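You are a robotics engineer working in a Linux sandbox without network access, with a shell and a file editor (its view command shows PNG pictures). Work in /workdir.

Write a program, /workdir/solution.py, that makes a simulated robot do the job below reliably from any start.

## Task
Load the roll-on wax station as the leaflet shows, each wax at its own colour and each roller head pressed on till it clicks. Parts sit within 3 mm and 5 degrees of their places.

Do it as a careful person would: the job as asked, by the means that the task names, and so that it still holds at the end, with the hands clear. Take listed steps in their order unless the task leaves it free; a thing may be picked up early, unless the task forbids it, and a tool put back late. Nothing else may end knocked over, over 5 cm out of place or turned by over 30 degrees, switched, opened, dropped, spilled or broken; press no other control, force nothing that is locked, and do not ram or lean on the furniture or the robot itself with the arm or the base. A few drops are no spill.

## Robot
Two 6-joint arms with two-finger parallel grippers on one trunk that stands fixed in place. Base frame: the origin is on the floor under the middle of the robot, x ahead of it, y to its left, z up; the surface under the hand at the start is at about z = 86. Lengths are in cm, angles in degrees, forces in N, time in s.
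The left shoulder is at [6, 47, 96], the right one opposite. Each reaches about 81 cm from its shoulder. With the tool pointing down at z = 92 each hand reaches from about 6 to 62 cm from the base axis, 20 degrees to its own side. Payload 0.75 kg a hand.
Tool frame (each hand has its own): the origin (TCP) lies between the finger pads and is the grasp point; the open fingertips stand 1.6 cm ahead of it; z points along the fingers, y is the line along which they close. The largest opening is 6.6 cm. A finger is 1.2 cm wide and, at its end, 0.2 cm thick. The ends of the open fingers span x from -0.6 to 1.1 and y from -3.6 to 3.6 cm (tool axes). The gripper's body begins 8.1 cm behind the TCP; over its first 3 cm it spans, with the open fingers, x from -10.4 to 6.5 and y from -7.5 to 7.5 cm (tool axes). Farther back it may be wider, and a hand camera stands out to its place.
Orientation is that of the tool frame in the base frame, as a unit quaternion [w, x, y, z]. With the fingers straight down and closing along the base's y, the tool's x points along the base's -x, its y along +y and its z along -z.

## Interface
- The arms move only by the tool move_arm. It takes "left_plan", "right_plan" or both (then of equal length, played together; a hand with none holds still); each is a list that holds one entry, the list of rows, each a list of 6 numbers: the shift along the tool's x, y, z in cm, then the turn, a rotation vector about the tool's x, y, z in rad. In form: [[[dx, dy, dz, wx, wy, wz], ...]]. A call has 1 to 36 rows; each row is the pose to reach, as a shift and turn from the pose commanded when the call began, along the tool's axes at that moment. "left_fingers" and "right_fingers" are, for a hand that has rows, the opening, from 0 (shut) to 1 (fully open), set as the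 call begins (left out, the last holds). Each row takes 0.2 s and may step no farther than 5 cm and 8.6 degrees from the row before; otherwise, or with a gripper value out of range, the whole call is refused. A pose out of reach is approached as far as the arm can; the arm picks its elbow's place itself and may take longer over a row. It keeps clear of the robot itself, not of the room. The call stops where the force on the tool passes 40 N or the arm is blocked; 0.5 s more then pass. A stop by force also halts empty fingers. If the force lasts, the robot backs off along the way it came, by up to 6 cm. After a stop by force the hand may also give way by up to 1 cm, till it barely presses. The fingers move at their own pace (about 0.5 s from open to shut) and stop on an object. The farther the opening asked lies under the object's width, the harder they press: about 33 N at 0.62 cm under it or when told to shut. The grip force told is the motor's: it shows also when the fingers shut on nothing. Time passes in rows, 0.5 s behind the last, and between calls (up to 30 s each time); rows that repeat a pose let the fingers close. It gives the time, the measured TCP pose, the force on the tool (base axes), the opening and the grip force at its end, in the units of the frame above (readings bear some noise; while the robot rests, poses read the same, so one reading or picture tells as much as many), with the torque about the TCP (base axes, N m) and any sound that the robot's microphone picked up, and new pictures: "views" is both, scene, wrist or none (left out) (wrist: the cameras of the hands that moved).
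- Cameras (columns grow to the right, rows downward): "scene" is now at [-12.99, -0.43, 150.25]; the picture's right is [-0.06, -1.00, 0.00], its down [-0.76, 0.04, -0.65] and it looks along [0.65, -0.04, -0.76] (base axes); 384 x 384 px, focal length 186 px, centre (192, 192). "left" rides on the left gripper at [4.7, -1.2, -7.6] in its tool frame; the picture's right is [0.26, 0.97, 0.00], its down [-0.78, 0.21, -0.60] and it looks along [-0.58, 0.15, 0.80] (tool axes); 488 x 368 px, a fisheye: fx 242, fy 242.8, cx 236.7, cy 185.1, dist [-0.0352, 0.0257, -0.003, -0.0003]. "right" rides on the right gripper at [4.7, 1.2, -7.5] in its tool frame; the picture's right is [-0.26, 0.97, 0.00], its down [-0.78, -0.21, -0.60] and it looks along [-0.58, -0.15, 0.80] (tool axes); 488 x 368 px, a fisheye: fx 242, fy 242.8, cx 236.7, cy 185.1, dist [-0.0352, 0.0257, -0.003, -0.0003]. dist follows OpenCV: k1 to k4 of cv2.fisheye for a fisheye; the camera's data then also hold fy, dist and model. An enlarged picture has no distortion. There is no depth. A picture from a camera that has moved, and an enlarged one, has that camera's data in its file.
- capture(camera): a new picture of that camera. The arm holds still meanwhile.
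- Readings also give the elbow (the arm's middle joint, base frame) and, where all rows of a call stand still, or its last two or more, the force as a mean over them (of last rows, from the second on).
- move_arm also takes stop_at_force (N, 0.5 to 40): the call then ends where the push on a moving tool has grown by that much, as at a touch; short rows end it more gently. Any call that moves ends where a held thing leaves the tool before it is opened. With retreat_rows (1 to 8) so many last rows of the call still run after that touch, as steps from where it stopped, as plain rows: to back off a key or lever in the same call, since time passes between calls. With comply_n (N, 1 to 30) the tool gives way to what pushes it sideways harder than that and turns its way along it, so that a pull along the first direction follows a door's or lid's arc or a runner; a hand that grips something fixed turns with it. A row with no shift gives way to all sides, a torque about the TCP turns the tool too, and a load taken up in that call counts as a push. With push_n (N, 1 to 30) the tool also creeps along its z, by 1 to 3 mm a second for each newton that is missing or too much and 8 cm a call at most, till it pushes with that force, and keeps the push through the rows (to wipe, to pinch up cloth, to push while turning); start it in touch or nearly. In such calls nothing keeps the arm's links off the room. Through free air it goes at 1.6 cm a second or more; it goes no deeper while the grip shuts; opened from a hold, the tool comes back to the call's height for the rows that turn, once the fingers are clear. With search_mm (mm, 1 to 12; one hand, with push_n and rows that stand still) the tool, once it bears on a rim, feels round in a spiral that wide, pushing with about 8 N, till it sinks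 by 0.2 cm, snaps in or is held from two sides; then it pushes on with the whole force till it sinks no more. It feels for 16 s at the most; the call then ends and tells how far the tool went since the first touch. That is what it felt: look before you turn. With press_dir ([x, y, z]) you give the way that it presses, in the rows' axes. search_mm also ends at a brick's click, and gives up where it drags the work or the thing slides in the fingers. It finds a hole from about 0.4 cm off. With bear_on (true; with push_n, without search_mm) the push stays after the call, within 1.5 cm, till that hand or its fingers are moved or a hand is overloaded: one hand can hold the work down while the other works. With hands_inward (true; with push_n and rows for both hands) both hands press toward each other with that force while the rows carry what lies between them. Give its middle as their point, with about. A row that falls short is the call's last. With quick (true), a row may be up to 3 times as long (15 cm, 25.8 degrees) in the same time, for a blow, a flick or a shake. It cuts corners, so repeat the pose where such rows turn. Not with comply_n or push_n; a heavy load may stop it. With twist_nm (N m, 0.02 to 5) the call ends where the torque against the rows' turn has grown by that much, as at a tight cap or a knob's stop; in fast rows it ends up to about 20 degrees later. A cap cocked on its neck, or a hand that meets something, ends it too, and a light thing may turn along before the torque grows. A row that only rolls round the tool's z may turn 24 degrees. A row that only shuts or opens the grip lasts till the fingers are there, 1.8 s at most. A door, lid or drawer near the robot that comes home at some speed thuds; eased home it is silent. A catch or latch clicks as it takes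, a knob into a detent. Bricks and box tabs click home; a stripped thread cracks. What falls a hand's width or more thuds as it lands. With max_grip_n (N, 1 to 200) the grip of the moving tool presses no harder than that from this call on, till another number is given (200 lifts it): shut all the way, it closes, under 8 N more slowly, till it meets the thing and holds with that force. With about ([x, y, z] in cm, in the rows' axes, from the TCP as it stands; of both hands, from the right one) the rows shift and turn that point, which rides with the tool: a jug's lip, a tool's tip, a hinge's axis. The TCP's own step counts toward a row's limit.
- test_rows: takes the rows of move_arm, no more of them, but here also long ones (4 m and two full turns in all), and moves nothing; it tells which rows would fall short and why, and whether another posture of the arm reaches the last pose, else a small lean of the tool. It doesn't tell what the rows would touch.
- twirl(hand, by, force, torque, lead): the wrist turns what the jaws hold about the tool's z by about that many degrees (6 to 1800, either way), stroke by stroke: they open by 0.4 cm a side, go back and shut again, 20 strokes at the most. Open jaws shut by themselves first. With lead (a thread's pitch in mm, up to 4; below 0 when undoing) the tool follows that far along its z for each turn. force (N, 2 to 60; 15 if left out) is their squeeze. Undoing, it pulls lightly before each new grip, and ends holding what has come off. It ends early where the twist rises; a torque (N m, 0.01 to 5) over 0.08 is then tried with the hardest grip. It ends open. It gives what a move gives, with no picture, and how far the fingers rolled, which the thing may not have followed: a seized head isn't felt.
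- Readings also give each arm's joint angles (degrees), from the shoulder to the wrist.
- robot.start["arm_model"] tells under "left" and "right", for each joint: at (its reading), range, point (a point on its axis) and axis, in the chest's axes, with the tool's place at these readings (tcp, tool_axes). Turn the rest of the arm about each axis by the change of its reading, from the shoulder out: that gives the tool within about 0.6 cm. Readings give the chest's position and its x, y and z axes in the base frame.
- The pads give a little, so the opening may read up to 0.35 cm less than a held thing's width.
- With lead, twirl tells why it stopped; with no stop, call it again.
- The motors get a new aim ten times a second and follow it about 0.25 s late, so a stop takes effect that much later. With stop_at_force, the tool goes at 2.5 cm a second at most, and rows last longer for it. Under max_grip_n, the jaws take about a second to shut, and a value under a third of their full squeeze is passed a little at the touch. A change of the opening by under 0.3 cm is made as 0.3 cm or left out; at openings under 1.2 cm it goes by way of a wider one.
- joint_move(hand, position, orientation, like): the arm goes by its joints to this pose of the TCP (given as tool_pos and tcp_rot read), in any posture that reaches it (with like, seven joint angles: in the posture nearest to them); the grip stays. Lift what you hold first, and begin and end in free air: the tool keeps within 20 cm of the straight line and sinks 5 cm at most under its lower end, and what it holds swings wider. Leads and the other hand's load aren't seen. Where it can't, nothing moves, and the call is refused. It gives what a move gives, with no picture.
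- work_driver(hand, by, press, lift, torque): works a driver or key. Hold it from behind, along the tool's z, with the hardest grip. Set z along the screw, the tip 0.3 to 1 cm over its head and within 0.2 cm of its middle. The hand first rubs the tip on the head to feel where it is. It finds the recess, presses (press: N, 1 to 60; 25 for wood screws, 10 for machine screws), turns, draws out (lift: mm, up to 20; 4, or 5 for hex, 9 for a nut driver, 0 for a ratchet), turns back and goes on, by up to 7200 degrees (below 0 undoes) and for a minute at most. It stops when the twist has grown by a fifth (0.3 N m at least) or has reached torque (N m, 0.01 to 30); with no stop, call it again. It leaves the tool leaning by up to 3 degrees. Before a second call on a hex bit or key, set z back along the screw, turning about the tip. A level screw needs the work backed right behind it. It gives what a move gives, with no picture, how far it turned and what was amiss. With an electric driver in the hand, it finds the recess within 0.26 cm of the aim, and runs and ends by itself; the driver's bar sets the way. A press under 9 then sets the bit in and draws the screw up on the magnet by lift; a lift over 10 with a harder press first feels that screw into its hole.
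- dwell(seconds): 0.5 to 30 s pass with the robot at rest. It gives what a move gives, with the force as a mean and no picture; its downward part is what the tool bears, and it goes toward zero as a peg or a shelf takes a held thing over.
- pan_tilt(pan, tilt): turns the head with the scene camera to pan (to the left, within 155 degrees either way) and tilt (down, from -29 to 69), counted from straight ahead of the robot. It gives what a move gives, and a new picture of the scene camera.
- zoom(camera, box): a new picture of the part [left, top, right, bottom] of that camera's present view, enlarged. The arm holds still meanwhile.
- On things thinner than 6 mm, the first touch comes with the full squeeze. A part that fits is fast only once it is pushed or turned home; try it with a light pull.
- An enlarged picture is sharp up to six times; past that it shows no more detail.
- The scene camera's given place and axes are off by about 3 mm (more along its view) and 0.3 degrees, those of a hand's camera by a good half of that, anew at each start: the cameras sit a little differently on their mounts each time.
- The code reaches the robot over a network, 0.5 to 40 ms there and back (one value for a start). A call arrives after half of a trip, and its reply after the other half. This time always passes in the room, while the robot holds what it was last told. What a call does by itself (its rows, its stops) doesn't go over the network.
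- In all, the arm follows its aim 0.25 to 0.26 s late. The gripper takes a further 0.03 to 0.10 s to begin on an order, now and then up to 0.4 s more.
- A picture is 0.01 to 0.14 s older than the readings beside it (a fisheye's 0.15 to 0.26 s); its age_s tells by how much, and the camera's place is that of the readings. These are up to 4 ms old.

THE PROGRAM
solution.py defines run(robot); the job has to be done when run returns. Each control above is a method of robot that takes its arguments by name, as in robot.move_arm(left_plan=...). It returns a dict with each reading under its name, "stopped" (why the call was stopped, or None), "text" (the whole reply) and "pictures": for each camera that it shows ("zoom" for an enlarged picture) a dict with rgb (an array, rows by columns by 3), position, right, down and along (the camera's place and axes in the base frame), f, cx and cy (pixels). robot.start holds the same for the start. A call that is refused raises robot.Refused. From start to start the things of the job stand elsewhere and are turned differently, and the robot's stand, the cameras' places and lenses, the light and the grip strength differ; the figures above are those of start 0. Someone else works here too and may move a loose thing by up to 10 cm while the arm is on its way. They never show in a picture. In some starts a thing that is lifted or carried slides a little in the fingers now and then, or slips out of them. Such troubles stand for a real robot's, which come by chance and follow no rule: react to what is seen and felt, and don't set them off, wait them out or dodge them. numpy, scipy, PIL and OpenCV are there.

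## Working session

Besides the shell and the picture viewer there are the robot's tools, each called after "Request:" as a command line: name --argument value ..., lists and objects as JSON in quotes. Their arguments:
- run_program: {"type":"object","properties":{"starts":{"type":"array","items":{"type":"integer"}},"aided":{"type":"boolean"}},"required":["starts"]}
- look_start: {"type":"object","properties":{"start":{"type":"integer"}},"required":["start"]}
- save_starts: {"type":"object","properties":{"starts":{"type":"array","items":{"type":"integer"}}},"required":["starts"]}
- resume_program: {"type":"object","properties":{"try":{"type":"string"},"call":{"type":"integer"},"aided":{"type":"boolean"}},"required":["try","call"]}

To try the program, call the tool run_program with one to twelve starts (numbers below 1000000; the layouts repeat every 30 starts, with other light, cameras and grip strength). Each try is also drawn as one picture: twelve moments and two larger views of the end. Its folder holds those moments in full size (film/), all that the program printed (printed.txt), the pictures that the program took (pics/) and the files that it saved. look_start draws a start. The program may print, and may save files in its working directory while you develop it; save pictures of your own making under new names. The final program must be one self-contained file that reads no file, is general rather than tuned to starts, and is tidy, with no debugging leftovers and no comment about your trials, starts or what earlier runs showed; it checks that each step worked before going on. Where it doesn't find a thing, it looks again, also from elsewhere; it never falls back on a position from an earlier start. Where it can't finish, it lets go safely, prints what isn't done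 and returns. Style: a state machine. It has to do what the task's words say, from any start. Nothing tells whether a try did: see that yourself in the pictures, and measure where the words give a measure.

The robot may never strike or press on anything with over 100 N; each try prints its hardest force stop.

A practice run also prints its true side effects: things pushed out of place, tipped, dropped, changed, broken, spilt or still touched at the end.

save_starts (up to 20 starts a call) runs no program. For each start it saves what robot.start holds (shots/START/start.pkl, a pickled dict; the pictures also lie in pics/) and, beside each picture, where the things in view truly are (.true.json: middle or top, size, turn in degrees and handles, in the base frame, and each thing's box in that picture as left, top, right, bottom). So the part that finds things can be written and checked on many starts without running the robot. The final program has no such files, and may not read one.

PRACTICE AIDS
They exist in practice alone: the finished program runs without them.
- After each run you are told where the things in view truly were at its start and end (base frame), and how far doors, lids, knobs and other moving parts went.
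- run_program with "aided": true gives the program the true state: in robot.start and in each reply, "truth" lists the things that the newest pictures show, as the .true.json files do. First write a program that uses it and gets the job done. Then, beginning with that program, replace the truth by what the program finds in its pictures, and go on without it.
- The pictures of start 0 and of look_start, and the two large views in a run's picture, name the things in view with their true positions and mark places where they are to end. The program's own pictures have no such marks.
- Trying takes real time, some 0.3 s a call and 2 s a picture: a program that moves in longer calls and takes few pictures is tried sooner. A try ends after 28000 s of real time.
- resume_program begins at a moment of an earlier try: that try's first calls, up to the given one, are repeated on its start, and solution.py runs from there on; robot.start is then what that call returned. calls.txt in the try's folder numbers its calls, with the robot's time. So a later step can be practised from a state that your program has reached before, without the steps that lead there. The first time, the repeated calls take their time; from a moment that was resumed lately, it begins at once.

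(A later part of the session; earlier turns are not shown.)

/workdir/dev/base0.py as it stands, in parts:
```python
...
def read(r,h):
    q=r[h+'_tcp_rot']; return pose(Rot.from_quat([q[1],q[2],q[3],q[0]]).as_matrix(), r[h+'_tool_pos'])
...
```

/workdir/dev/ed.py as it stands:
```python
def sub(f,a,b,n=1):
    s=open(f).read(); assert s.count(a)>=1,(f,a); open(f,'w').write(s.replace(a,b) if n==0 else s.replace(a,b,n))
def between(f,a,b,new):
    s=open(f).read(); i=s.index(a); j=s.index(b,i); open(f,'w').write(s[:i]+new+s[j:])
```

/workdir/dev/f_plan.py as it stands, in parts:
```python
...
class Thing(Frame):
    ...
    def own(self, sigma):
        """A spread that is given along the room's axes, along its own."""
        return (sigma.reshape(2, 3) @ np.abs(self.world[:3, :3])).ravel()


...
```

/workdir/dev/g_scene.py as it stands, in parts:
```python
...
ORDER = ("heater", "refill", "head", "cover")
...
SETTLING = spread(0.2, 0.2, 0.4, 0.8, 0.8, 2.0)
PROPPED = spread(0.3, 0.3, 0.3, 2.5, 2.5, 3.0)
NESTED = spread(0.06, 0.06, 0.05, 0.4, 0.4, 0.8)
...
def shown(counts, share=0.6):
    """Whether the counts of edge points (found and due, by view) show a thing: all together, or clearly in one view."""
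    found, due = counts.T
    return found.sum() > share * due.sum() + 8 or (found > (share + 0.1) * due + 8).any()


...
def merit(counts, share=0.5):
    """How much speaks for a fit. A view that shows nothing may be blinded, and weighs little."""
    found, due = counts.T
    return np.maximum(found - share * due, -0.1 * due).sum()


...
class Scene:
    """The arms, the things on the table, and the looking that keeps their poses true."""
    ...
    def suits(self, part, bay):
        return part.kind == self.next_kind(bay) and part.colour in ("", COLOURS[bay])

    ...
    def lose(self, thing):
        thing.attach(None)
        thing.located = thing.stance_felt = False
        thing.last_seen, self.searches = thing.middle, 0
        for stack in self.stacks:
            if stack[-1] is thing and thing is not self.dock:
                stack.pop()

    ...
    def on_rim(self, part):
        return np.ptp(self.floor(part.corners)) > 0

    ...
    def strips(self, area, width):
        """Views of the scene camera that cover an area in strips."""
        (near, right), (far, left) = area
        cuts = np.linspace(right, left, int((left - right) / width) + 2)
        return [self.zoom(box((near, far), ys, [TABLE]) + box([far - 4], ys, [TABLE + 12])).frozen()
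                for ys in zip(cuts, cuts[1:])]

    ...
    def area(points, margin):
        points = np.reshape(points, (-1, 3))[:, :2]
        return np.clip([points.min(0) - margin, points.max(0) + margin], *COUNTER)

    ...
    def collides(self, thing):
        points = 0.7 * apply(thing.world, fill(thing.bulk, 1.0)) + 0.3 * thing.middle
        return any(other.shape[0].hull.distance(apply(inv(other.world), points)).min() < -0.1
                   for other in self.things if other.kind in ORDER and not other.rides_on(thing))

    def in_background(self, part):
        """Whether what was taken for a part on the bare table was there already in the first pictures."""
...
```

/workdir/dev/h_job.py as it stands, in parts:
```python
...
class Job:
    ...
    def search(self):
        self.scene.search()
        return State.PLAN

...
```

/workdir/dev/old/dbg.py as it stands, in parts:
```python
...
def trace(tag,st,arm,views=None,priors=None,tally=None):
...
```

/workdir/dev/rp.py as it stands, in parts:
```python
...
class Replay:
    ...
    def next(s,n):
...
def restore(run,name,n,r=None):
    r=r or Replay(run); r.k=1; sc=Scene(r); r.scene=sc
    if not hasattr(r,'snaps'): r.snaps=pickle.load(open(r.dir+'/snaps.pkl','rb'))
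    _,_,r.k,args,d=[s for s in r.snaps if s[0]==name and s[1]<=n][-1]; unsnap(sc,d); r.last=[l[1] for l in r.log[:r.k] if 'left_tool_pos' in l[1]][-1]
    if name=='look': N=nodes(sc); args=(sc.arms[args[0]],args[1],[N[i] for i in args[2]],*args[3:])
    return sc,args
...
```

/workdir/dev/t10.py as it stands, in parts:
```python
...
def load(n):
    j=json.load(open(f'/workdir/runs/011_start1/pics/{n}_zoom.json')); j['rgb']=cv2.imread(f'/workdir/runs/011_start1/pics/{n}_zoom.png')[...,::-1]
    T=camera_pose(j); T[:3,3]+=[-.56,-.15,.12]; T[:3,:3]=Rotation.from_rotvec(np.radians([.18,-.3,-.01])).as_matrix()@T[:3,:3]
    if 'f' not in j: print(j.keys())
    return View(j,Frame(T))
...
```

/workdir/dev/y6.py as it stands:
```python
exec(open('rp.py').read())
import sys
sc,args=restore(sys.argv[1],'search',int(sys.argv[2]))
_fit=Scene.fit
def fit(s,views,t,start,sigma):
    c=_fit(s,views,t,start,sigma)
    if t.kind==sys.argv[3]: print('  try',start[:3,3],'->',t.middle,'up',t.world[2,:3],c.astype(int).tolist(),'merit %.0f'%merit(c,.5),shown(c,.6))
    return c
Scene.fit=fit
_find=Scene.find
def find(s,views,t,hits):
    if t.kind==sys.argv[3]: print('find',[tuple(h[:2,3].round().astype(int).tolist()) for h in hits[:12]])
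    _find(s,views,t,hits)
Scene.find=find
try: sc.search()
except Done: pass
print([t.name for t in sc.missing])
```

View /workdir/v/a.png

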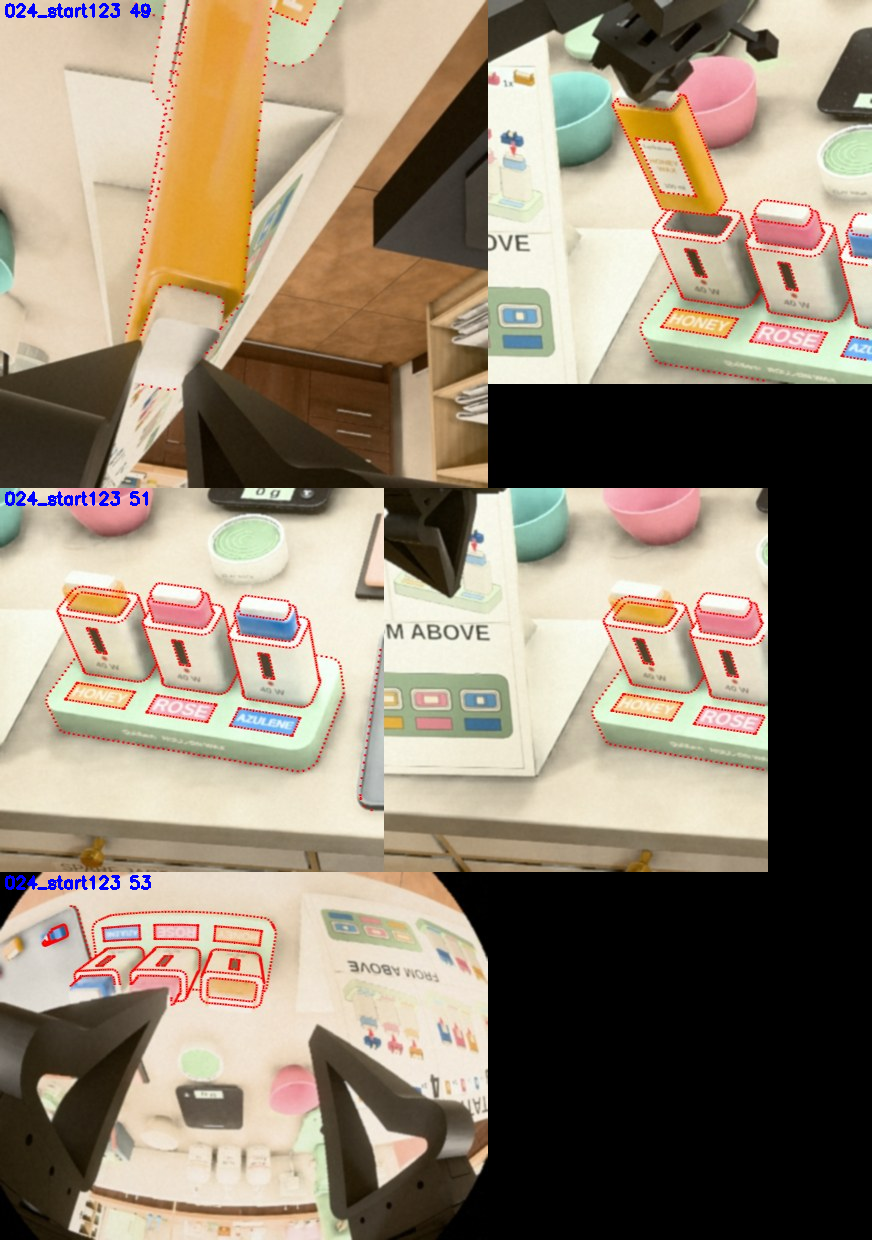

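```bash
cd /workdir/dev; python3 - <<'E'
from ed import sub, between
between('g_scene.py','        for k, thing.T in enumerate(tries + seats):','        if fits:','''        for k, thing.T in enumerate(tries + seats):
            seated, part = k >= len(tries), thing.kind in ORDER
            sigma = thing.own(SETTLING if thing.raised else PROPPED if part and self.on_rim(thing) else lying)
            share = 0.6 if part and not seated else 0.45        # the others are partly hidden
            counts = self.fit(views, thing, thing.T, NESTED if seated else sigma)
            if merit(counts, share - 0.1) > 0 and shown(counts, share):
                if seated or not (self.collides(thing) or part and self.in_background(thing)):
                    fits.append((merit(counts, share), thing.T))
''')
E
OMP_NUM_THREADS=1 python3 y6.py 024_start123 51 none 2>&1 | tail -3
cat > y9.py <<'E'
exec(open('rp.py').read())
# with the hands parked at the end of a run: lose each top part in turn and see whether it is found in its seat, and that an empty seat gives nothing
for run in sys.argv[1:]:
    r=Replay(run); r.snaps=pickle.load(open(r.dir+'/snaps.pkl','rb')); out=[]
    checks=[s for s in r.snaps if s[0]=='check']; seen=set()
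    for s in checks[::-1]:
        key=tuple(map(len,s[4]['stacks']))
        if key in seen or any(a[4] is not None for a in s[4]['arms']): continue
        seen.add(key)
        if key not in((5,5,5),(4,4,4),(3,3,3),(2,2,2)): continue
        for bay in range(3):
            sc,_=restore(run,'check',s[1],r); views=sc.strips(sc.area([t.corners for t in sc.things],1),28)
            top=sc.stacks[bay][-1]; was=top.middle; sc.lose(top); sc.find(views,top,[])
            res=f'{top.kind}:{np.linalg.norm(top.middle-was):.1f}' if top.located else f'{top.kind}:NO'
            sc,_=restore(run,'check',s[1],r); views=sc.strips(sc.area([t.corners for t in sc.things],1),28)
            nxt=[p for p in sc.loose if sc.suits(p,bay)]
            if nxt:
                sc.lose(nxt[0]); sc.find(views,nxt[0],[]); res+=' FALSE' if nxt[0].located else ''
            out.append(res)
    print(run,' '.join(out),flush=True)
E
export OMP_NUM_THREADS=1; python3 y9.py 024_start33 024_start125 024_start126 024_start129 & python3 y9.py 024_start133 024_start134 024_start135 024_start137 > /tmp/o2; wait; cat /tmp/o2
```

```text
[]
024_start33 cover:0.1 cover:0.0 cover:0.1 head:NO head:NO head:NO refill:NO refill:NO refill:NO heater:NO heater:0.0 heater:0.1
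024_start125 cover:0.1 cover:0.0 cover:0.0 head:0.1 FALSE head:0.1 FALSE head:NO FALSE refill:NO refill:NO refill:NO heater:NO heater:NO heater:0.1
024_start126 cover:0.8 cover:0.0 cover:0.8 head:NO head:NO head:NO refill:NO refill:NO refill:NO heater:NO heater:NO heater:NO
024_start129 cover:0.0 cover:0.0 cover:0.0 head:NO head:NO head:NO refill:NO refill:NO refill:NO heater:NO heater:0.1 heater:0.1
024_start133 cover:0.0 cover:0.0 cover:0.1 head:NO FALSE head:NO FALSE head:NO FALSE refill:NO refill:NO refill:NO heater:NO heater:1.9 heater:0.0
024_start134 cover:0.1 cover:0.0 cover:0.1 head:NO head:NO head:NO refill:NO refill:NO refill:NO heater:NO heater:NO heater:NO
024_start135 cover:0.0 cover:0.1 cover:0.1 head:NO head:NO head:NO refill:NO refill:NO refill:NO heater:NO heater:NO heater:0.1
024_start137 cover:0.0 cover:0.0 cover:0.1 head:0.1 head:0.2 head:0.6 refill:NO refill:NO refill:NO heater:0.1 heater:0.1 heater:0.1
```

```bash
cd /workdir/dev; cat > y9.py <<'E'
exec(open('rp.py').read())
_fit=Scene.fit; LOG=[]
def fit(s,views,t,start,sigma):
    c=_fit(s,views,t,start,sigma); LOG.append('+'.join('%d/%d'%tuple(x) for x in c if x[1])); return c
Scene.fit=fit
for run in sys.argv[1:]:
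    r=Replay(run); r.snaps=pickle.load(open(r.dir+'/snaps.pkl','rb')); out=[]
    checks=[s for s in r.snaps if s[0]=='check']; seen=set()
    for s in checks[::-1]:
        key=tuple(map(len,s[4]['stacks']))
        if key in seen or key not in((5,5,5),(4,4,4),(3,3,3),(2,2,2)): continue
        if any(a[4] is not None or a[1][1,3]>12 and a[1][0,3]>28 for a in s[4]['arms']): continue
        seen.add(key)
        for bay in range(3):
            for own in (1,0):
                sc,_=restore(run,'check',s[1],r); views=sc.strips(sc.area([t.corners for t in sc.things],1),28)
                part=sc.stacks[bay][-1] if own else next((p for p in sc.loose if sc.suits(p,bay)),None)
                if part is None: continue
                was=part.middle; sc.lose(part); LOG.clear(); sc.find(views,part,[])
                if own: out.append(f'{part.kind}:{np.linalg.norm(part.middle-was):.1f}' if part.located else f'{part.kind}:NO{LOG}')
                elif part.located: out.append(f'FALSE {part.kind}{LOG}')
    print(run,' '.join(out),flush=True)
E
export OMP_NUM_THREADS=1; python3 y9.py 024_start33 024_start125 024_start126 024_start129 & python3 y9.py 024_start133 024_start134 024_start135 024_start137 > /tmp/o2; wait; cat /tmp/o2
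```

```text
024_start33 cover:0.1 cover:0.0 cover:0.1 head:NO['', ''] head:NO['', ''] head:NO['', ''] refill:NO['', ''] refill:NO['', ''] refill:NO['', ''] heater:NO['9/10', '5/6'] heater:0.0 heater:0.1
024_start125 cover:0.1 cover:0.0 cover:0.0 head:0.1 head:0.1 head:0.1 refill:NO['', ''] refill:NO['', ''] refill:NO['', ''] heater:NO['', ''] heater:NO['7/8', '4/4'] heater:0.1
024_start126 cover:0.8 cover:0.0 cover:0.8 head:NO['', ''] head:NO['', ''] head:NO['', ''] refill:NO['', ''] refill:NO['', ''] refill:NO['', ''] heater:NO['', ''] heater:NO['', ''] heater:NO['4/4+4/4', '4/4+4/4']
024_start129 cover:0.0 cover:0.0 cover:0.0 head:NO['', ''] head:NO['', ''] head:NO['', ''] refill:NO['', ''] refill:NO['', ''] refill:NO['', ''] heater:NO['', ''] heater:0.1 heater:0.1
024_start133 cover:0.0 cover:0.0 cover:0.1 head:NO['6/6', '4/9'] FALSE cover['3/32', '11/53', '', '22/29', '', ''] head:NO['', ''] FALSE cover['3/32', '11/53', '', '22/29', '', ''] head:NO['', ''] FALSE cover['3/32', '11/53', '', '22/29', '', ''] refill:NO['', ''] refill:NO['', ''] refill:NO['', ''] heater:NO['', ''] heater:1.9 heater:0.0
024_start134 cover:0.1 cover:0.0 cover:0.1 head:NO['', ''] head:NO['', ''] head:NO['', ''] refill:NO['', ''] refill:NO['', ''] refill:NO['', ''] heater:NO['2/2+2/2', '2/2+2/2'] heater:NO['', ''] heater:NO['', '']
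024_start135 cover:0.0 cover:0.1 cover:0.1 head:NO['', ''] head:NO['', ''] head:NO['', ''] refill:NO['', ''] refill:NO['', ''] refill:NO['', ''] heater:NO['', ''] heater:NO['', ''] heater:0.1
024_start137 cover:0.0 cover:0.0 cover:0.1 head:0.1 head:0.2 head:0.6 refill:NO['', ''] refill:NO['', ''] refill:NO['', '0/2'] heater:0.1 heater:0.1 heater:0.1
```

```bash
cd /workdir; python3 - <<'E'
import pickle,glob,re
L=pickle.load(open('runs/024_start123/log.pkl','rb'))
for i in range(250,266):
    n,r=L[i]
    if n=='move_arm': print(i,r['time_s'],r['left_tool_pos'],r['left_grip_width'],r['left_gripper_force'],r['left_contact_force'],(r['stopped'] or '')[:30])
print()
for f in sorted(glob.glob('runs/0[12]*/trace.txt')):
    if f<'runs/017': continue
    mv=None
    for l in open(f):
        m=re.search(r'MOVE (.*?) \[.*tilt (\S+)',l)
        if m: mv=m[1],m[2]
        m=re.search(r'hold \[(\S+) (\S+) (\S+?)\]\[(\S+) (\S+) (\S+?)\]',l)
        if m and (float(m[3])>0.55) and 'start93' not in f: print(f.split('/')[1],mv,m[0])
E
```

```text
251 389.9 [38.4, -8.46, 96.47] 3.12 0.1 [3.7, -4.2, 5.4] 
252 390.9 [38.39, -8.45, 96.47] 3.12 0.1 [15.6, -22.1, 1.3] 
253 391.8 [38.26, -8.18, 97.07] 3.12 0.0 [14.4, -20.5, -0.1] 
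254 392.6 [38.27, -8.42, 97.7] 3.12 0.1 [-10.5, 13.3, -4.1] 
255 394.3 [38.21, -8.43, 97.81] 2.11 29.5 [-11.7, 14.0, 0.1] 
256 402.2 [40.81, 3.7, 115.55] 1.43 29.3 [15.5, -16.4, 8.4] 
257 409.9 [39.06, 38.14, 120.33] 1.43 29.2 [13.0, -9.1, 8.6] 
258 412.3 [39.13, 38.11, 112.27] 1.43 28.9 [12.7, -8.4, 5.4] 
264 415.8 [39.32, 38.18, 110.7] 0.0 20.9 [0.9, -0.9, -1.1] stopped in row 6 (left hand): 
265 416.8 [39.32, 38.18, 110.7] 0.0 20.8 [0.0, -0.5, 0.0] 

018_start45 ('heater', '30') hold [.01 .13 .66][-.2 -.8 .7]
019_start66 ('heater', '40') hold [.18 .02 .72][.1 .2 -.2]
019_start73 ('heater', '30') hold [-.2 .01 1.03][0 -2.5 -0]
019_start75 ('heater', '40') hold [-0 .02 .61][.1 -.5 0]
020_start95 ('azulene refill', '20') hold [.06 .01 .64][-.6 -.3 -.7]
021_start105 ('heater', '30') hold [-.05 -0 .71][0 -.1 .2]
021_start105 ('heater', '30') hold [.01 -.01 .65][.1 -.6 .2]
021_start107 ('rose refill', '30') hold [.32 .07 .67][-.8 1 -2.2]
023_start124 ('heater', '10') hold [.02 -.01 .64][-0 .3 .1]
023_start128 ('honey refill', '40') hold [-.01 -0 .65][-.2 -.5 .1]
023_start130 ('heater', '20') hold [.14 .02 .66][.1 -3.6 .5]
023_start130 ('honey refill', '30') hold [.07 .03 .64][-.2 -1 -1.3]
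024_start123 ('heater', '30') hold [-.03 .02 .6][-.3 -.3 .1]
024_start123 ('honey refill', '40') hold [.09 -0 1][1.7 .3 .2]
024_start135 ('heater', '20') hold [.01 -0 .59][0 .3 0]
024_start135 ('rose head', '30') hold [.01 -.01 .72][-0 -3.7 .2]
024_start95 ('heater', '30') hold [-.02 .03 .66][-.4 -.2 -.4]
```

```bash
cd /workdir; ls; cat mk.sh mkd.sh; wc -l dev/?_*.py
```

```text
__pycache__
dev
layouts.py
mk.sh
mkd.sh
mo.py
pics
runs
shots
solution.py
start0
stats.py
tools.py
tv.sh
v
#!/bin/sh
# usage: mk.sh files...   (concatenates dev pieces into solution.py)
cd /workdir/dev; cat "$@" | grep -v '^from tools import' > ../solution.py; python3 -m py_compile ../solution.py
#!/bin/sh
cd /workdir; ./mk.sh a_geom.py b_parts.py c_vision.py d_kin.py e_arm.py f_plan.py g_scene.py h_job.py dbg.py dbg2.py "$@"
  187 dev/a_geom.py
   77 dev/b_parts.py
  263 dev/c_vision.py
   63 dev/d_kin.py
  217 dev/e_arm.py
  279 dev/f_plan.py
  425 dev/g_scene.py
  332 dev/h_job.py
 1843 total
```

```bash
cd /workdir; cat dev/h_job.py
```

```text
# ---------------------------------------------------------------- the job

MOST_MOVES, MOST_TROUBLES, MOST_SEARCHES = 70, 25, 2
AIMS = ((0, 0), (0, 0), (0, 0.1), (0, -0.1), (0.12, 0), (-0.12, 0))     # off a seat's middle, for each attempt
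PRESS_LIMITS = (32, 35, 35)     # N, as read, for each attempt


class State(Enum):
    SEARCH = auto()     # find what is missing
    CHECK = auto()      # see that all is where it was
    PLAN = auto()       # choose the next move
    PICK = auto()       # grip the part
    SET_DOWN = auto()   # stand it on a free spot, to be taken anew
    ENTER = auto()      # bring it into the mouth of its seat
    LOWER = auto()      # let it down into the seat
    PRESS = auto()      # press a head home
    RELEASE = auto()    # let go, and see how it sits
    RECOVER = auto()    # get clear after a trouble
    VERIFY = auto()     # look the finished station over, with the hands away
    FINISH = auto()     # take the hands away and report
    DONE = auto()


class Job:
    def __init__(self, robot):
        self.robot, self.scene = robot, Scene(robot)
        self.move = self.bay = self.due = None
        self.moves = self.attempts = self.troubles = 0
        self.moved_aside, self.doubted = [], set()

    def run(self):
        handlers = {State.SEARCH: self.search, State.CHECK: self.check, State.PLAN: self.plan, State.PICK: self.pick,
                    State.SET_DOWN: self.set_down, State.ENTER: self.enter, State.LOWER: self.lower,
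                    State.PRESS: self.press, State.RELEASE: self.release, State.RECOVER: self.recover,
                    State.VERIFY: self.verify, State.FINISH: self.finish}
        state = State.PLAN
        while state is not State.DONE:
            try:
                state = handlers[state]()
            except (Trouble, self.robot.Refused) as trouble:
                print(f"{state.name}: {trouble}")
                self.troubles += 1
                if state is State.PICK:
                    self.scene.failed_grips.append((self.move.arm, self.move.part.world @ self.move.grip.take))
                state = State.RECOVER if self.troubles < MOST_TROUBLES + 3 else State.FINISH

    # ---- deciding

    def search(self):
        self.scene.search()
        return State.PLAN

    def check(self):
        self.scene.check()
        return State.PLAN

    def plan(self):
        scene = self.scene
        if scene.bases_located:
            scene.adopt_seated()
        due = min(map(len, scene.stacks)) - 1
        if due != self.due:
            self.due, scene.searches = due, 0
        needed = [thing for thing in scene.missing if thing.kind not in ORDER[due + 1:] or thing.last_seen is not None]
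        if needed and scene.searches < MOST_SEARCHES:
            return State.SEARCH
        if not scene.bases_located:
            return State.FINISH
        if self.move and self.move.arm.load:
            self.move = Planner(scene, self.move.part).aside(scene.dock.middle)
            return State.SET_DOWN if self.move else State.FINISH
        if due == len(ORDER):
            return State.VERIFY
        if self.moves >= MOST_MOVES or self.troubles >= MOST_TROUBLES:
            return State.FINISH
        if self.choose_move(ORDER[due]):
            self.moves += 1
            return State.PICK
        return self.look_again(ORDER[due])

    def look_again(self, kind):
        """No move was found, so the parts of this kind may lie otherwise than they seemed. Has them sought anew, once."""
        if kind in self.doubted:
            return State.FINISH
        self.doubted.add(kind)
        for part in self.scene.loose:
            if part.kind == kind:
                self.scene.lose(part)
        self.scene.searches = MOST_SEARCHES - 1
        return State.SEARCH

    def choose_move(self, kind):
        """Fills the bays from the far side of the left arm, which keeps its hand clear of the finished ones."""
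        scene = self.scene
        bays = sorted((bay for bay in range(3) if scene.next_kind(bay) == kind), key=lambda bay: scene.seat(bay)[1, 3])
        wanted = []
        for self.bay in bays:
            seat = scene.seat(self.bay)
            squatters = [part for part in scene.loose if part.raised and np.linalg.norm((part.middle - seat[:3, 3])[:2]) < 4]
            for part in squatters or sorted(scene.loose, key=lambda part: -part.middle[1]):
                if scene.suits(part, self.bay):
                    wanted.append(part)
                    self.move = Planner(scene, part).to_seat(seat, MOUTH[kind] - SEAT[kind] + 2)
                else:
                    self.move = Planner(scene, part).aside(seat[:3, 3]) if squatters else None
                if self.move:
                    return True
        return any(self.make_room(part) for part in wanted)

    def make_room(self, part):
        """Chooses a move that takes a neighbour away from a part that no grip can get at."""
        distances = {other: np.linalg.norm(other.middle - part.middle) for other in self.scene.loose if other is not part}
        for neighbour in sorted(distances, key=distances.get):
            if distances[neighbour] < 15 and self.moved_aside.count(neighbour) < 2:
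                self.move = Planner(self.scene, neighbour).aside(part.middle)
                if self.move:
                    self.moved_aside.append(neighbour)
                    return True
        return False

    # ---- taking and setting down

    def approach(self, target, opening=None):
        """Brings the hand over the target, and sees that nothing has been moved meanwhile."""
        self.move.arm.travel(self.scene.room(), target, opening)
        if not self.scene.check():
            raise Trouble("something has been moved")

    def pick(self):
        scene, (_, arm, part, grip, _, final) = self.scene, self.move
        scene.park([other for other in scene.arms if other is not arm])
        if not arm.sightings:
            scene.look_down(arm, part.middle)
        above = shift(z=part.corners[:, 2].max() + 1.6 - apply(part.world @ grip.take, PAD)[2])
        self.approach(above @ part.world @ grip.take, grip.opening)
        planned = part.world
        for doubt in (1.0, 0.6, 0.4):
            if not shown(scene.look(arm, part.corners, [part], doubt)[part], 0.5 * part.strictness):
                scene.lose(part)
                raise Trouble(f"the {part.name} isn't where it was")
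            if gap(planned, part.world)[1] > 30:
                raise Trouble(f"the {part.name} lies otherwise than it seemed")
            off = (arm.tool.T - above @ part.world @ grip.take)[:3, 3]
            if np.linalg.norm(off[:2]) < 0.8 and off[2] < 3.0:
                break
            arm.descend(above @ part.world @ grip.take, rest=1)
        target = part.world @ grip.take
        arm.descend(target)
        for _ in range(3):
            if gap(arm.tool.T, target)[0] > 0.2:
                arm.go(target, 1.0)
        arm.set_fingers(0.0, 5)
        if part.kind == "cover" and 0.2 < grip.width - arm.opening < 0.7 and grip.width < 3:
            part.turn_over(90)
            part.T = part.settled(scene.floor(part.middle[None])[0])
            raise Trouble("the cover lies on its side")
        if abs(arm.opening - grip.width + 0.1) > 0.45:
            scene.lose(part)
            raise Trouble(f"missed the {part.name}")
        arm.take(part)
        if not final:
            return State.SET_DOWN
        self.attempts = int(self.entered())
        return self.onward() if self.attempts else State.ENTER

    def set_down(self):
        scene, (_, arm, part, grip, goal, _) = self.scene, self.move
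        held = goal @ grip.put @ inv(grip.take)
        held[2, 3] += apply(goal, part.bulk)[:, 2].min() - apply(held, part.bulk)[:, 2].min()
        self.approach(arm.tool_for(shift(z=1.5) @ held))
        for doubt in (1.0, 0.4):
            scene.look(arm, np.r_[part.corners, apply(held, part.bulk)], [], doubt)
            far = part.world[2, 3] - held[2, 3] > 5
            arm.descend(arm.tool_for(shift(z=1.2) @ held), rest=1)
            if not far:
                break
        if not arm.touch_down(arm.tool_for(held), 1.5):
            raise Trouble(f"the {part.name} doesn't come to stand")
        self.let_go(shift(*(part.world - held)[:2, 3]) @ goal)
        return State.CHECK

    def let_go(self, landed):
        """Eases off, opens the fingers, lifts the hand, and sees where the part has come to rest."""
        scene, arm, part = self.scene, self.move.arm, self.move.part
        arm.go(shift(z=0.03) @ arm.tool.T, free=False)
        arm.set_fingers(self.move.grip.opening, 4)
        part.parent, part.T, arm.load = None, landed, None
        arm.rise(max(1.0, part.corners[:, 2].max() + 2.2 - apply(arm.tool.T, PAD)[2]))
        if belied(scene.look(arm, part.corners, [part], 0.6)[part], 0.5) and not part.clicked:
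            scene.lose(part)
        scene.adopt_seated()

    # ---- assembling

    def over_seat(self, heights, above=0.0):
        """The pose of the part on the axis of its seat."""
        T = shift(z=above) @ self.scene.seat(self.bay, heights)
        return T if T[:3, 0] @ self.move.goal[:3, 0] > 0 else T @ HALF_TURN

    def off_seat(self, heights):
        return (self.move.part.world - self.over_seat(heights))[:3, 3]

    def entered(self):
        """Whether the part is in the mouth of its seat. A head sticks right at the mouth till it is pressed."""
        part, off = self.move.part, self.off_seat(MOUTH)
        return off[2] < (0.1 if part.kind == "head" else -0.2) and np.linalg.norm(off[:2]) < 0.5 and part.upright

    def onward(self):
        return State.PRESS if self.move.part.kind == "head" else State.LOWER

    def look_at_seat(self, doubt):
        _, arm, part, *_ = self.move
        stack, near = self.scene.stacks[self.bay], box((-3, 3), (-2, 2), (-1, 3))
        points = np.r_[apply(self.over_seat(MOUTH, -3), near)[1::2], apply(part.world, near)]
        tally = self.scene.look(arm, points, [stack[0], stack[:3][-1]], doubt)
        shares = [(tally[part], 0.5), (backing(tally, stack[0]), 0.45), (tally[stack[-1]], 0 if stack[-1].clicked else 0.3)]
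        if any(belied(counts, share * part.strictness) for counts, share in shares):
            part.false_alarms += 1
            raise Trouble(f"the {part.name} or its seat isn't where it should be")

    def feed(self, mouth):
        """Lines the part up just over the mouth, and slips it in."""
        arm, part = self.move.arm, self.move.part
        for _ in range(5):
            arm.go(arm.tool_for(shift(z=0.3) @ mouth), 0.4)
            if np.abs(part.world - mouth)[:2, 3].max() < 0.04:
                break
        arm.go(arm.tool_for(shift(z=-0.45) @ mouth), 0.3, free=False)
        for _ in range(4):
            if self.off_seat(MOUTH)[2] > -0.35 and arm.force[2] < 12:
                arm.steer(arm.tool_for(mouth))

    def enter(self):
        arm, part = self.move.arm, self.move.part
        if self.attempts == len(AIMS):
            raise Trouble(f"the {part.name} doesn't go in")
        aim, self.attempts = shift(*AIMS[self.attempts]), self.attempts + 1
        if self.attempts == 1:
            self.approach(arm.tool_for(self.over_seat(FIRST_TOUCH, 1.5)))
            self.look_at_seat(1.0)
        arm.descend(arm.tool_for(self.over_seat(FIRST_TOUCH if self.attempts % 2 else MOUTH, 0.6)), 0.9, rest=1)
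        self.look_at_seat(0.4)
        try:
            self.feed(self.over_seat(MOUTH) @ aim)
        except Trouble:
            if part.kind == "cover" and part.last_seen is not None:     # it may have tumbled, and is upside down
                part.turn_over(180)
            raise
        return self.onward() if self.entered() else State.ENTER

    def lower(self):
        arm = self.move.arm
        for above in (4.0, 1.0):
            if self.off_seat(SEAT)[2] > above + 1:
                arm.go(arm.tool_for(self.over_seat(SEAT, above)), 1.2, free=False)
        if arm.touch_down(arm.tool_for(self.over_seat(SEAT)), 0.9) and abs(self.off_seat(SEAT)[2]) < 0.35:
            return State.RELEASE
        return State.ENTER

    def press(self):
        """Builds up the push in small steps that keep the head on the refill's axis, till it has clicked home."""
        arm, part = self.move.arm, self.move.part
        for limit in PRESS_LIMITS:
            for _ in range(22):
                height = self.off_seat(SEAT)[2]
                if arm.force[2] > limit or height < -0.8 or part.clicked and height < 0.03 and arm.force[2] > 22:
                    break
                arm.steer(arm.tool_for(self.over_seat(SEAT)))
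            if part.clicked:
                return State.RELEASE
            arm.go(arm.tool_for(self.over_seat(SEAT, self.off_seat(SEAT)[2] + 0.05)), free=False)
            self.look_at_seat(0.4)
            if self.off_seat(MOUTH)[2] > -0.35 and self.attempts < len(AIMS):
                return State.ENTER
        part.clicked = abs(self.off_seat(SEAT)[2]) < 0.2
        if not part.clicked:
            raise Trouble(f"the {part.name} doesn't click home")
        return State.RELEASE

    def release(self):
        for thing in self.scene.things:
            thing.false_alarms = 0
        self.let_go(self.over_seat(SEAT))
        return State.CHECK

    # ---- troubles, and the end

    def recover(self):
        scene = self.scene
        if self.move is None:
            return State.PLAN
        _, arm, part, grip, _, final = self.move
        arm.set_fingers(None, 2)
        if arm.load and part.clicked:
            return State.RELEASE
        if arm.load and arm.opening < 0.6:
            scene.lose(part)
            arm.load = None
        seated = arm.load and final and self.entered()
        if seated and part.kind == "head":      # lifted, it would take its refill along
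            self.let_go(part.world)
        elif arm.load:
            arm.rise(3.0 + (max(0.0, -self.off_seat(FIRST_TOUCH)[2]) if seated else 0.0))
        else:
            if arm.opening > 0.6:
                arm.set_fingers(max(grip.opening, arm.opening + 0.6), 4)
            arm.rise(4.0)
        scene.park(scene.arms)
        return State.CHECK

    def verify(self):
        self.scene.park(self.scene.arms)
        if not self.scene.check():
            raise Trouble("something is out of place")
        return State.FINISH

    def finish(self):
        scene = self.scene
        for arm in scene.arms:
            with suppress(Trouble, self.robot.Refused):
                if arm.load:
                    arm.put_back(scene.room())
                scene.park([arm])
        undone = [f"{colour} {kind}" for colour, stack in zip(COLOURS, scene.stacks) for kind in ORDER[len(stack) - 1:]]
        print("Not done: " + ", ".join(undone) if undone else "The wax station is loaded.")
        return State.DONE


def run(robot):
    Job(robot).run()
```

```bash
cd /workdir; cat dev/a_geom.py dev/b_parts.py
```

```text
from collections import namedtuple
from contextlib import suppress
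from enum import Enum, auto
from itertools import product

import cv2
import numpy as np
from scipy.spatial import ConvexHull
from scipy.spatial.transform import Rotation

# ---------------------------------------------------------------- geometry (cm, degrees)

UP = np.array([0.0, 0.0, 1.0])


def rot(axis, degrees):
    return Rotation.from_euler(axis, degrees, degrees=True).as_matrix()


def pose(R=np.eye(3), p=(0, 0, 0)):
    T = np.eye(4)
    T[:3, :3], T[:3, 3] = R, p
    return T


def shift(x=0.0, y=0.0, z=0.0):
    return pose(p=(x, y, z))


def tool_down(position, heading, tilt):
    """A tool pose with the fingers down, tilted toward the heading."""
    return pose(rot("z", heading) @ rot("y", 180 - tilt), position)


def inv(T):
    return pose(T[:3, :3].T, -T[:3, :3].T @ T[:3, 3])


def apply(T, points):
    return np.asarray(points) @ T[:3, :3].T + T[:3, 3]


def to_vector(T):
    """Shift (cm) and turn (rad) of a pose."""
    return np.r_[T[:3, 3], Rotation.from_matrix(T[:3, :3]).as_rotvec()]


def from_vector(v):
    return pose(Rotation.from_rotvec(v[3:]).as_matrix(), v[:3])


def gap(A, B):
    """Distance (cm) and angle (degrees) between two poses."""
    v = to_vector(inv(A) @ B)
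    return np.linalg.norm(v[:3]), np.degrees(np.linalg.norm(v[3:]))


def unit(v):
    return v / np.maximum(np.linalg.norm(v, axis=-1, keepdims=True), 1e-9)


def spread(x, y, z, rx, ry, rz):
    """Standard deviations of a pose, given in cm and degrees."""
    return np.r_[x, y, z, np.radians([rx, ry, rz])]


def ramp(value, low, high):
    return np.clip((value - low) / (high - low), 0.0, 1.0)


class Hull:
    """A convex solid. To an eye outside, it hides what lies behind it, as if it were larger by margin."""

    def __init__(self, corners, margin=-0.03):
        self.corners, self.margin = np.array(corners, float), margin
        self.planes = np.unique(ConvexHull(self.corners).equations.round(5), axis=0)
        self.centre = (self.corners.min(0) + self.corners.max(0)) / 2
        self.radius = np.linalg.norm(self.corners - self.centre, axis=1).max()

    def distance(self, points):
        """Distance to the farthest face plane; below zero inside."""
        return (points @ self.planes[:, :3].T + self.planes[:, 3]).max(-1)

    def hides(self, eye, points):
        hidden = np.zeros(len(points), bool)
        rays = points - eye
        near = np.linalg.norm(np.cross(unit(rays), self.centre - eye), axis=1) < self.radius + 0.5
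        if near.any():
            start = self.planes[:, :3] @ eye + self.planes[:, 3] - self.margin
            slope = rays[near] @ self.planes[:, :3].T
            slope[np.abs(slope) < 1e-9] = 1e-9
            cut = -start / slope
            enter = np.where(slope < 0, cut, 0.0).max(1)
            leave = np.where(slope > 0, cut, 1.0).min(1)
            hidden[near] = (enter < leave) & (start.max() > 0)
        return hidden

    def edges(self, eye, _):
        """Points, tangents and outward directions along its outline, which is darker than the rest."""
        rays = unit(self.corners - eye)
        ahead = unit(self.centre - eye)
        across = unit(np.cross(ahead, [0.0, 1.0, 0.0]))
        flat = rays @ np.c_[across, np.cross(ahead, across)] / (rays @ ahead)[:, None]
        loop = self.corners[ConvexHull(flat).vertices]
        groups = []
        for a, b in zip(loop, np.roll(loop, 1, 0)):
            points = np.linspace(a, b, int(np.linalg.norm(b - a) / 0.08) + 2)[1:-1]
            points = points[points[:, 2] > -1.5]
            groups.append((points, np.tile(unit(b - a), (len(points), 1)), unit(points - self.centre), "black"))
        return groups


def box(xs, ys, zs):
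    return [(x, y, z) for x in xs for y in ys for z in zs]


def outline(a, b, r, step):
    """Points and outward normals along a rounded rectangle of half sizes a, b."""
    points, normals = [], []
    arcs = max(2, int(round(1.57 * r / step)))
    for k, (sx, sy) in enumerate([(1, 1), (-1, 1), (-1, -1), (1, -1)]):
        corner = np.array([sx * (a - r), sy * (b - r)])
        for turn in (k + (np.arange(arcs) + 0.5) / arcs) * np.pi / 2:
            normal = np.array([np.cos(turn), np.sin(turn)])
            points.append(corner + r * normal)
            normals.append(normal)
        normal = np.array([np.cos((k + 1) * np.pi / 2), np.sin((k + 1) * np.pi / 2)])
        length = 2 * ((a, b)[k % 2] - r)
        count = int(round(length / step))
        for along in (np.arange(count) + 0.5) / max(count, 1) * length:
            points.append(corner + r * normal + along * np.array([-normal[1], normal[0]]))
            normals.append(normal)
    return np.array(points), np.array(normals)


class Prism:
    """A rounded box along its own z. Its edges are named by the cue that falls off across them.

    rim: the cue of its outline; top: the cue round its top face, where that is seen.
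    A prism without height is a print or the mouth of a hole, and has only its top edge.
    A clear face shows only while it is level and catches the light.
    """

    def __init__(self, size, r, zs, rim=None, top=None, at=np.eye(4), step=0.3, opaque=True):
        self.half, self.r, self.zs = np.array(size) / 2, r, zs
        self.rim, self.top, self.at, self.step, self.opaque = rim, top, at, step, opaque
        self.ring, self.normals = outline(*self.half, r, step)
        self.hull = None
        if zs[1] > zs[0]:
            turns = np.radians([0, 22.5, 45, 67.5, 90])
            quarter = self.half - r + r * np.c_[np.cos(turns), np.sin(turns)]
            self.hull = Hull(apply(at, [(sx * x, sy * y, z) for x, y in quarter
                                        for sx in (1, -1) for sy in (1, -1) for z in zs]))

    def hides(self, eye, points):
        return self.hull.hides(eye, points) if self.hull and self.opaque else np.zeros(len(points), bool)

    def edges(self, eye, up):
        """Points, tangents, outward directions and cues of the edges that face the eye."""
        eye = apply(inv(self.at), eye)
        top = None if self.top == "clear" and abs(up @ self.at[:3, 2]) < 0.7 else self.top
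        side = np.c_[self.normals, np.zeros(len(self.ring))]
        side_seen = ((eye[:2] - self.ring) * self.normals).sum(1) > 0
        tangent = np.cross(UP, side)
        groups = []
        for z, sign in ((self.zs[1], 1), (self.zs[0], -1)):
            points = np.c_[self.ring, np.full(len(self.ring), z)]
            cap_seen = (eye[2] - z) * sign > 0
            if sign > 0 and top and (cap_seen or not self.opaque):
                groups.append((points, tangent, side, top))
            elif self.rim:
                on = side_seen != cap_seen
                groups.append((points[on], tangent[on], side[on] + sign * UP, self.rim))
        if self.rim:
            count = max(2, int((self.zs[1] - self.zs[0]) / self.step))
            heights = self.zs[0] + (np.arange(count) + 0.5) / count * (self.zs[1] - self.zs[0])
            for signs in np.array([(1, 1), (-1, 1), (-1, -1), (1, -1)]):
                corner = signs * (self.half - self.r)
                toward = eye[:2] - corner
                opening = np.arccos(min(1.0, self.r / np.linalg.norm(toward)))
                for turn in np.arctan2(toward[1], toward[0]) + np.array([opening, -opening]):
                    normal = np.array([np.cos(turn), np.sin(turn)])
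                    if (normal * signs >= 0).all():
                        points = np.c_[np.tile(corner + self.r * normal, (count, 1)), heights]
                        groups.append((points, np.tile(UP, (count, 1)), np.tile([*normal, 0], (count, 1)), self.rim))
        R = self.at[:3, :3]
        return [(apply(self.at, p), t @ R.T, o @ R.T, cue) for p, t, o, cue in groups if len(p)]


# ---------------------------------------------------------------- shapes
# A part's frame: origin in the middle of its underside, x along its width, z up.

COLOURS = ("honey", "rose", "azulene")
ROLLER_WIDTH = {"honey": 4.0, "rose": 2.4, "azulene": 1.2}
BAY_PITCH, BAY_Y = 8.0, 1.0
TABLE, TRAY_FLOOR, TRAY_RIM = 86.0, 86.4, 86.9
SIZES = {"dock": (25.5, 10.7, 3.4), "tray": (41.0, 20.5, 0.9), "heater": (6.5, 3.7, 9.8),
         "refill": (5.0, 2.2, 11.2), "head": (5.0, 2.2, 2.8), "cover": (5.6, 2.8, 2.6)}


def dock_shape(_):
    shape = [Prism((25.5, 10.7), 1.6, (0, 3.4), rim="any", step=0.5)]
    for k, colour in enumerate(COLOURS):
        x = (k - 1) * BAY_PITCH
        shape.append(Prism((6.66, 3.88), 0.9, (3.4, 3.4), top="hole", at=shift(x, BAY_Y)))
        shape.append(Prism((5.8, 2.0), 0.02, (3.4, 3.4), top=colour + " label", at=shift(x, -3.1)))
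    return shape


def tray_shape(_):
    return [Prism((41.0, 20.5), 1.5, (0, 0.8), rim="dark", step=0.8, opaque=False)]


def prints(size, corner, depth, height, cue, step=0.4):
    """The same print on the front and the back of a part."""
    return [Prism(size, corner, (depth / 2, depth / 2), top=cue, at=pose(rot("x", angle), (0, 0, height)), step=step)
            for angle in (90, -90)]


def heater_shape(_):
    return [Prism((6.5, 3.7), 0.83, (0, 9.8), rim="any", top="white"),
            Prism((5.1, 2.3), 0.45, (9.8, 9.8), top="hole"), *prints((0.96, 3.23), 0.12, 3.71, 6.93, "hole")]


def refill_shape(colour):
    return [Prism((4.97, 2.18), 0.5, (0, 10.35), rim=colour),
            Prism((4.2, 1.5), 0.32, (10.35, 11.18), rim="white"), *prints((3.0, 5.5), 0.02, 2.19, 4.72, "white")]


def head_shape(colour):
    width = ROLLER_WIDTH[colour]
    across = rot("y", 90)
    ears = [Prism((1.8, 1.6), 0.2, (x - 0.15, x + 0.15), rim=colour, at=pose(across, (0, 0, 1.9)), step=0.2)
            for x in (-width / 2 - 0.21, width / 2 + 0.21)]
    roller = Prism((1.18, 1.18), 0.589, (-width / 2, width / 2), rim="white", at=pose(across, (0, 0, 2.12)), step=0.2)
    return [Prism((4.98, 2.17), 0.5, (0, 1.57), rim=colour, step=0.2), roller] + ears


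def cover_shape(_):
    return [Prism((5.62, 2.82), 0.67, (0, 2.55), rim="faint", top="clear", step=0.2, opaque=False),
            *prints((4.9, 2.55), 0.02, 2.82, 1.275, "clear", 0.2)]


SHAPES = {"dock": dock_shape, "tray": tray_shape, "heater": heater_shape,
          "refill": refill_shape, "head": head_shape, "cover": cover_shape}
LINK_CORNERS = (box((-4, 4), (-4.5, 4.5), [-4]) + box((-10, 5), (-5, 5), (25, 35)),     # upper arm, with its bend
                box((-4.5, 4.5), (-4.5, 4.5), (-4, 33)))                                # forearm
PAD = np.array([0.4, 0.0, 1.1])       # where the fingers touch, in the tool's frame


def finger_corners(side, opening, whole=True):
    """A finger in the tool's frame, from sections (z, span in x, span in y beyond the opening)."""
    sections = [(1.52, (-0.1, 0.87), (-0.03, 0.15)), (-3.7, (-1.89, 1.92), (0.45, 2.4))]
    if whole:
        sections += [(-5.2, (-2.7, 2.9), (0.5, 2.6)), (-7.6, (-2.0, 2.0), (0.5, 2.6))]
    return [(x, side * (opening / 2 + y), z) for z, xs, ys in sections for x in xs for y in ys]


def housing_corners(camera_y):
    """The gripper's rail, its two camera housings and its motor, in the tool's frame."""
    return [box((-2.0, 2.2), (-7.5, 7.5), (-9.9, -7.4)),
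            box((2.0, 6.5), (camera_y - 1.0, camera_y + 1.0), (-9.2, -6.9)),
            [(x, y, z) for x, z in ((-10.4, -9.6), (-3.5, -12.5), (-11.8, -12.6), (-4.0, -14.6)) for y in (-2.6, 2.6)],
            box((-4.0, 3.0), (-3.5, 3.5), (-23.0, -9.0))]
```

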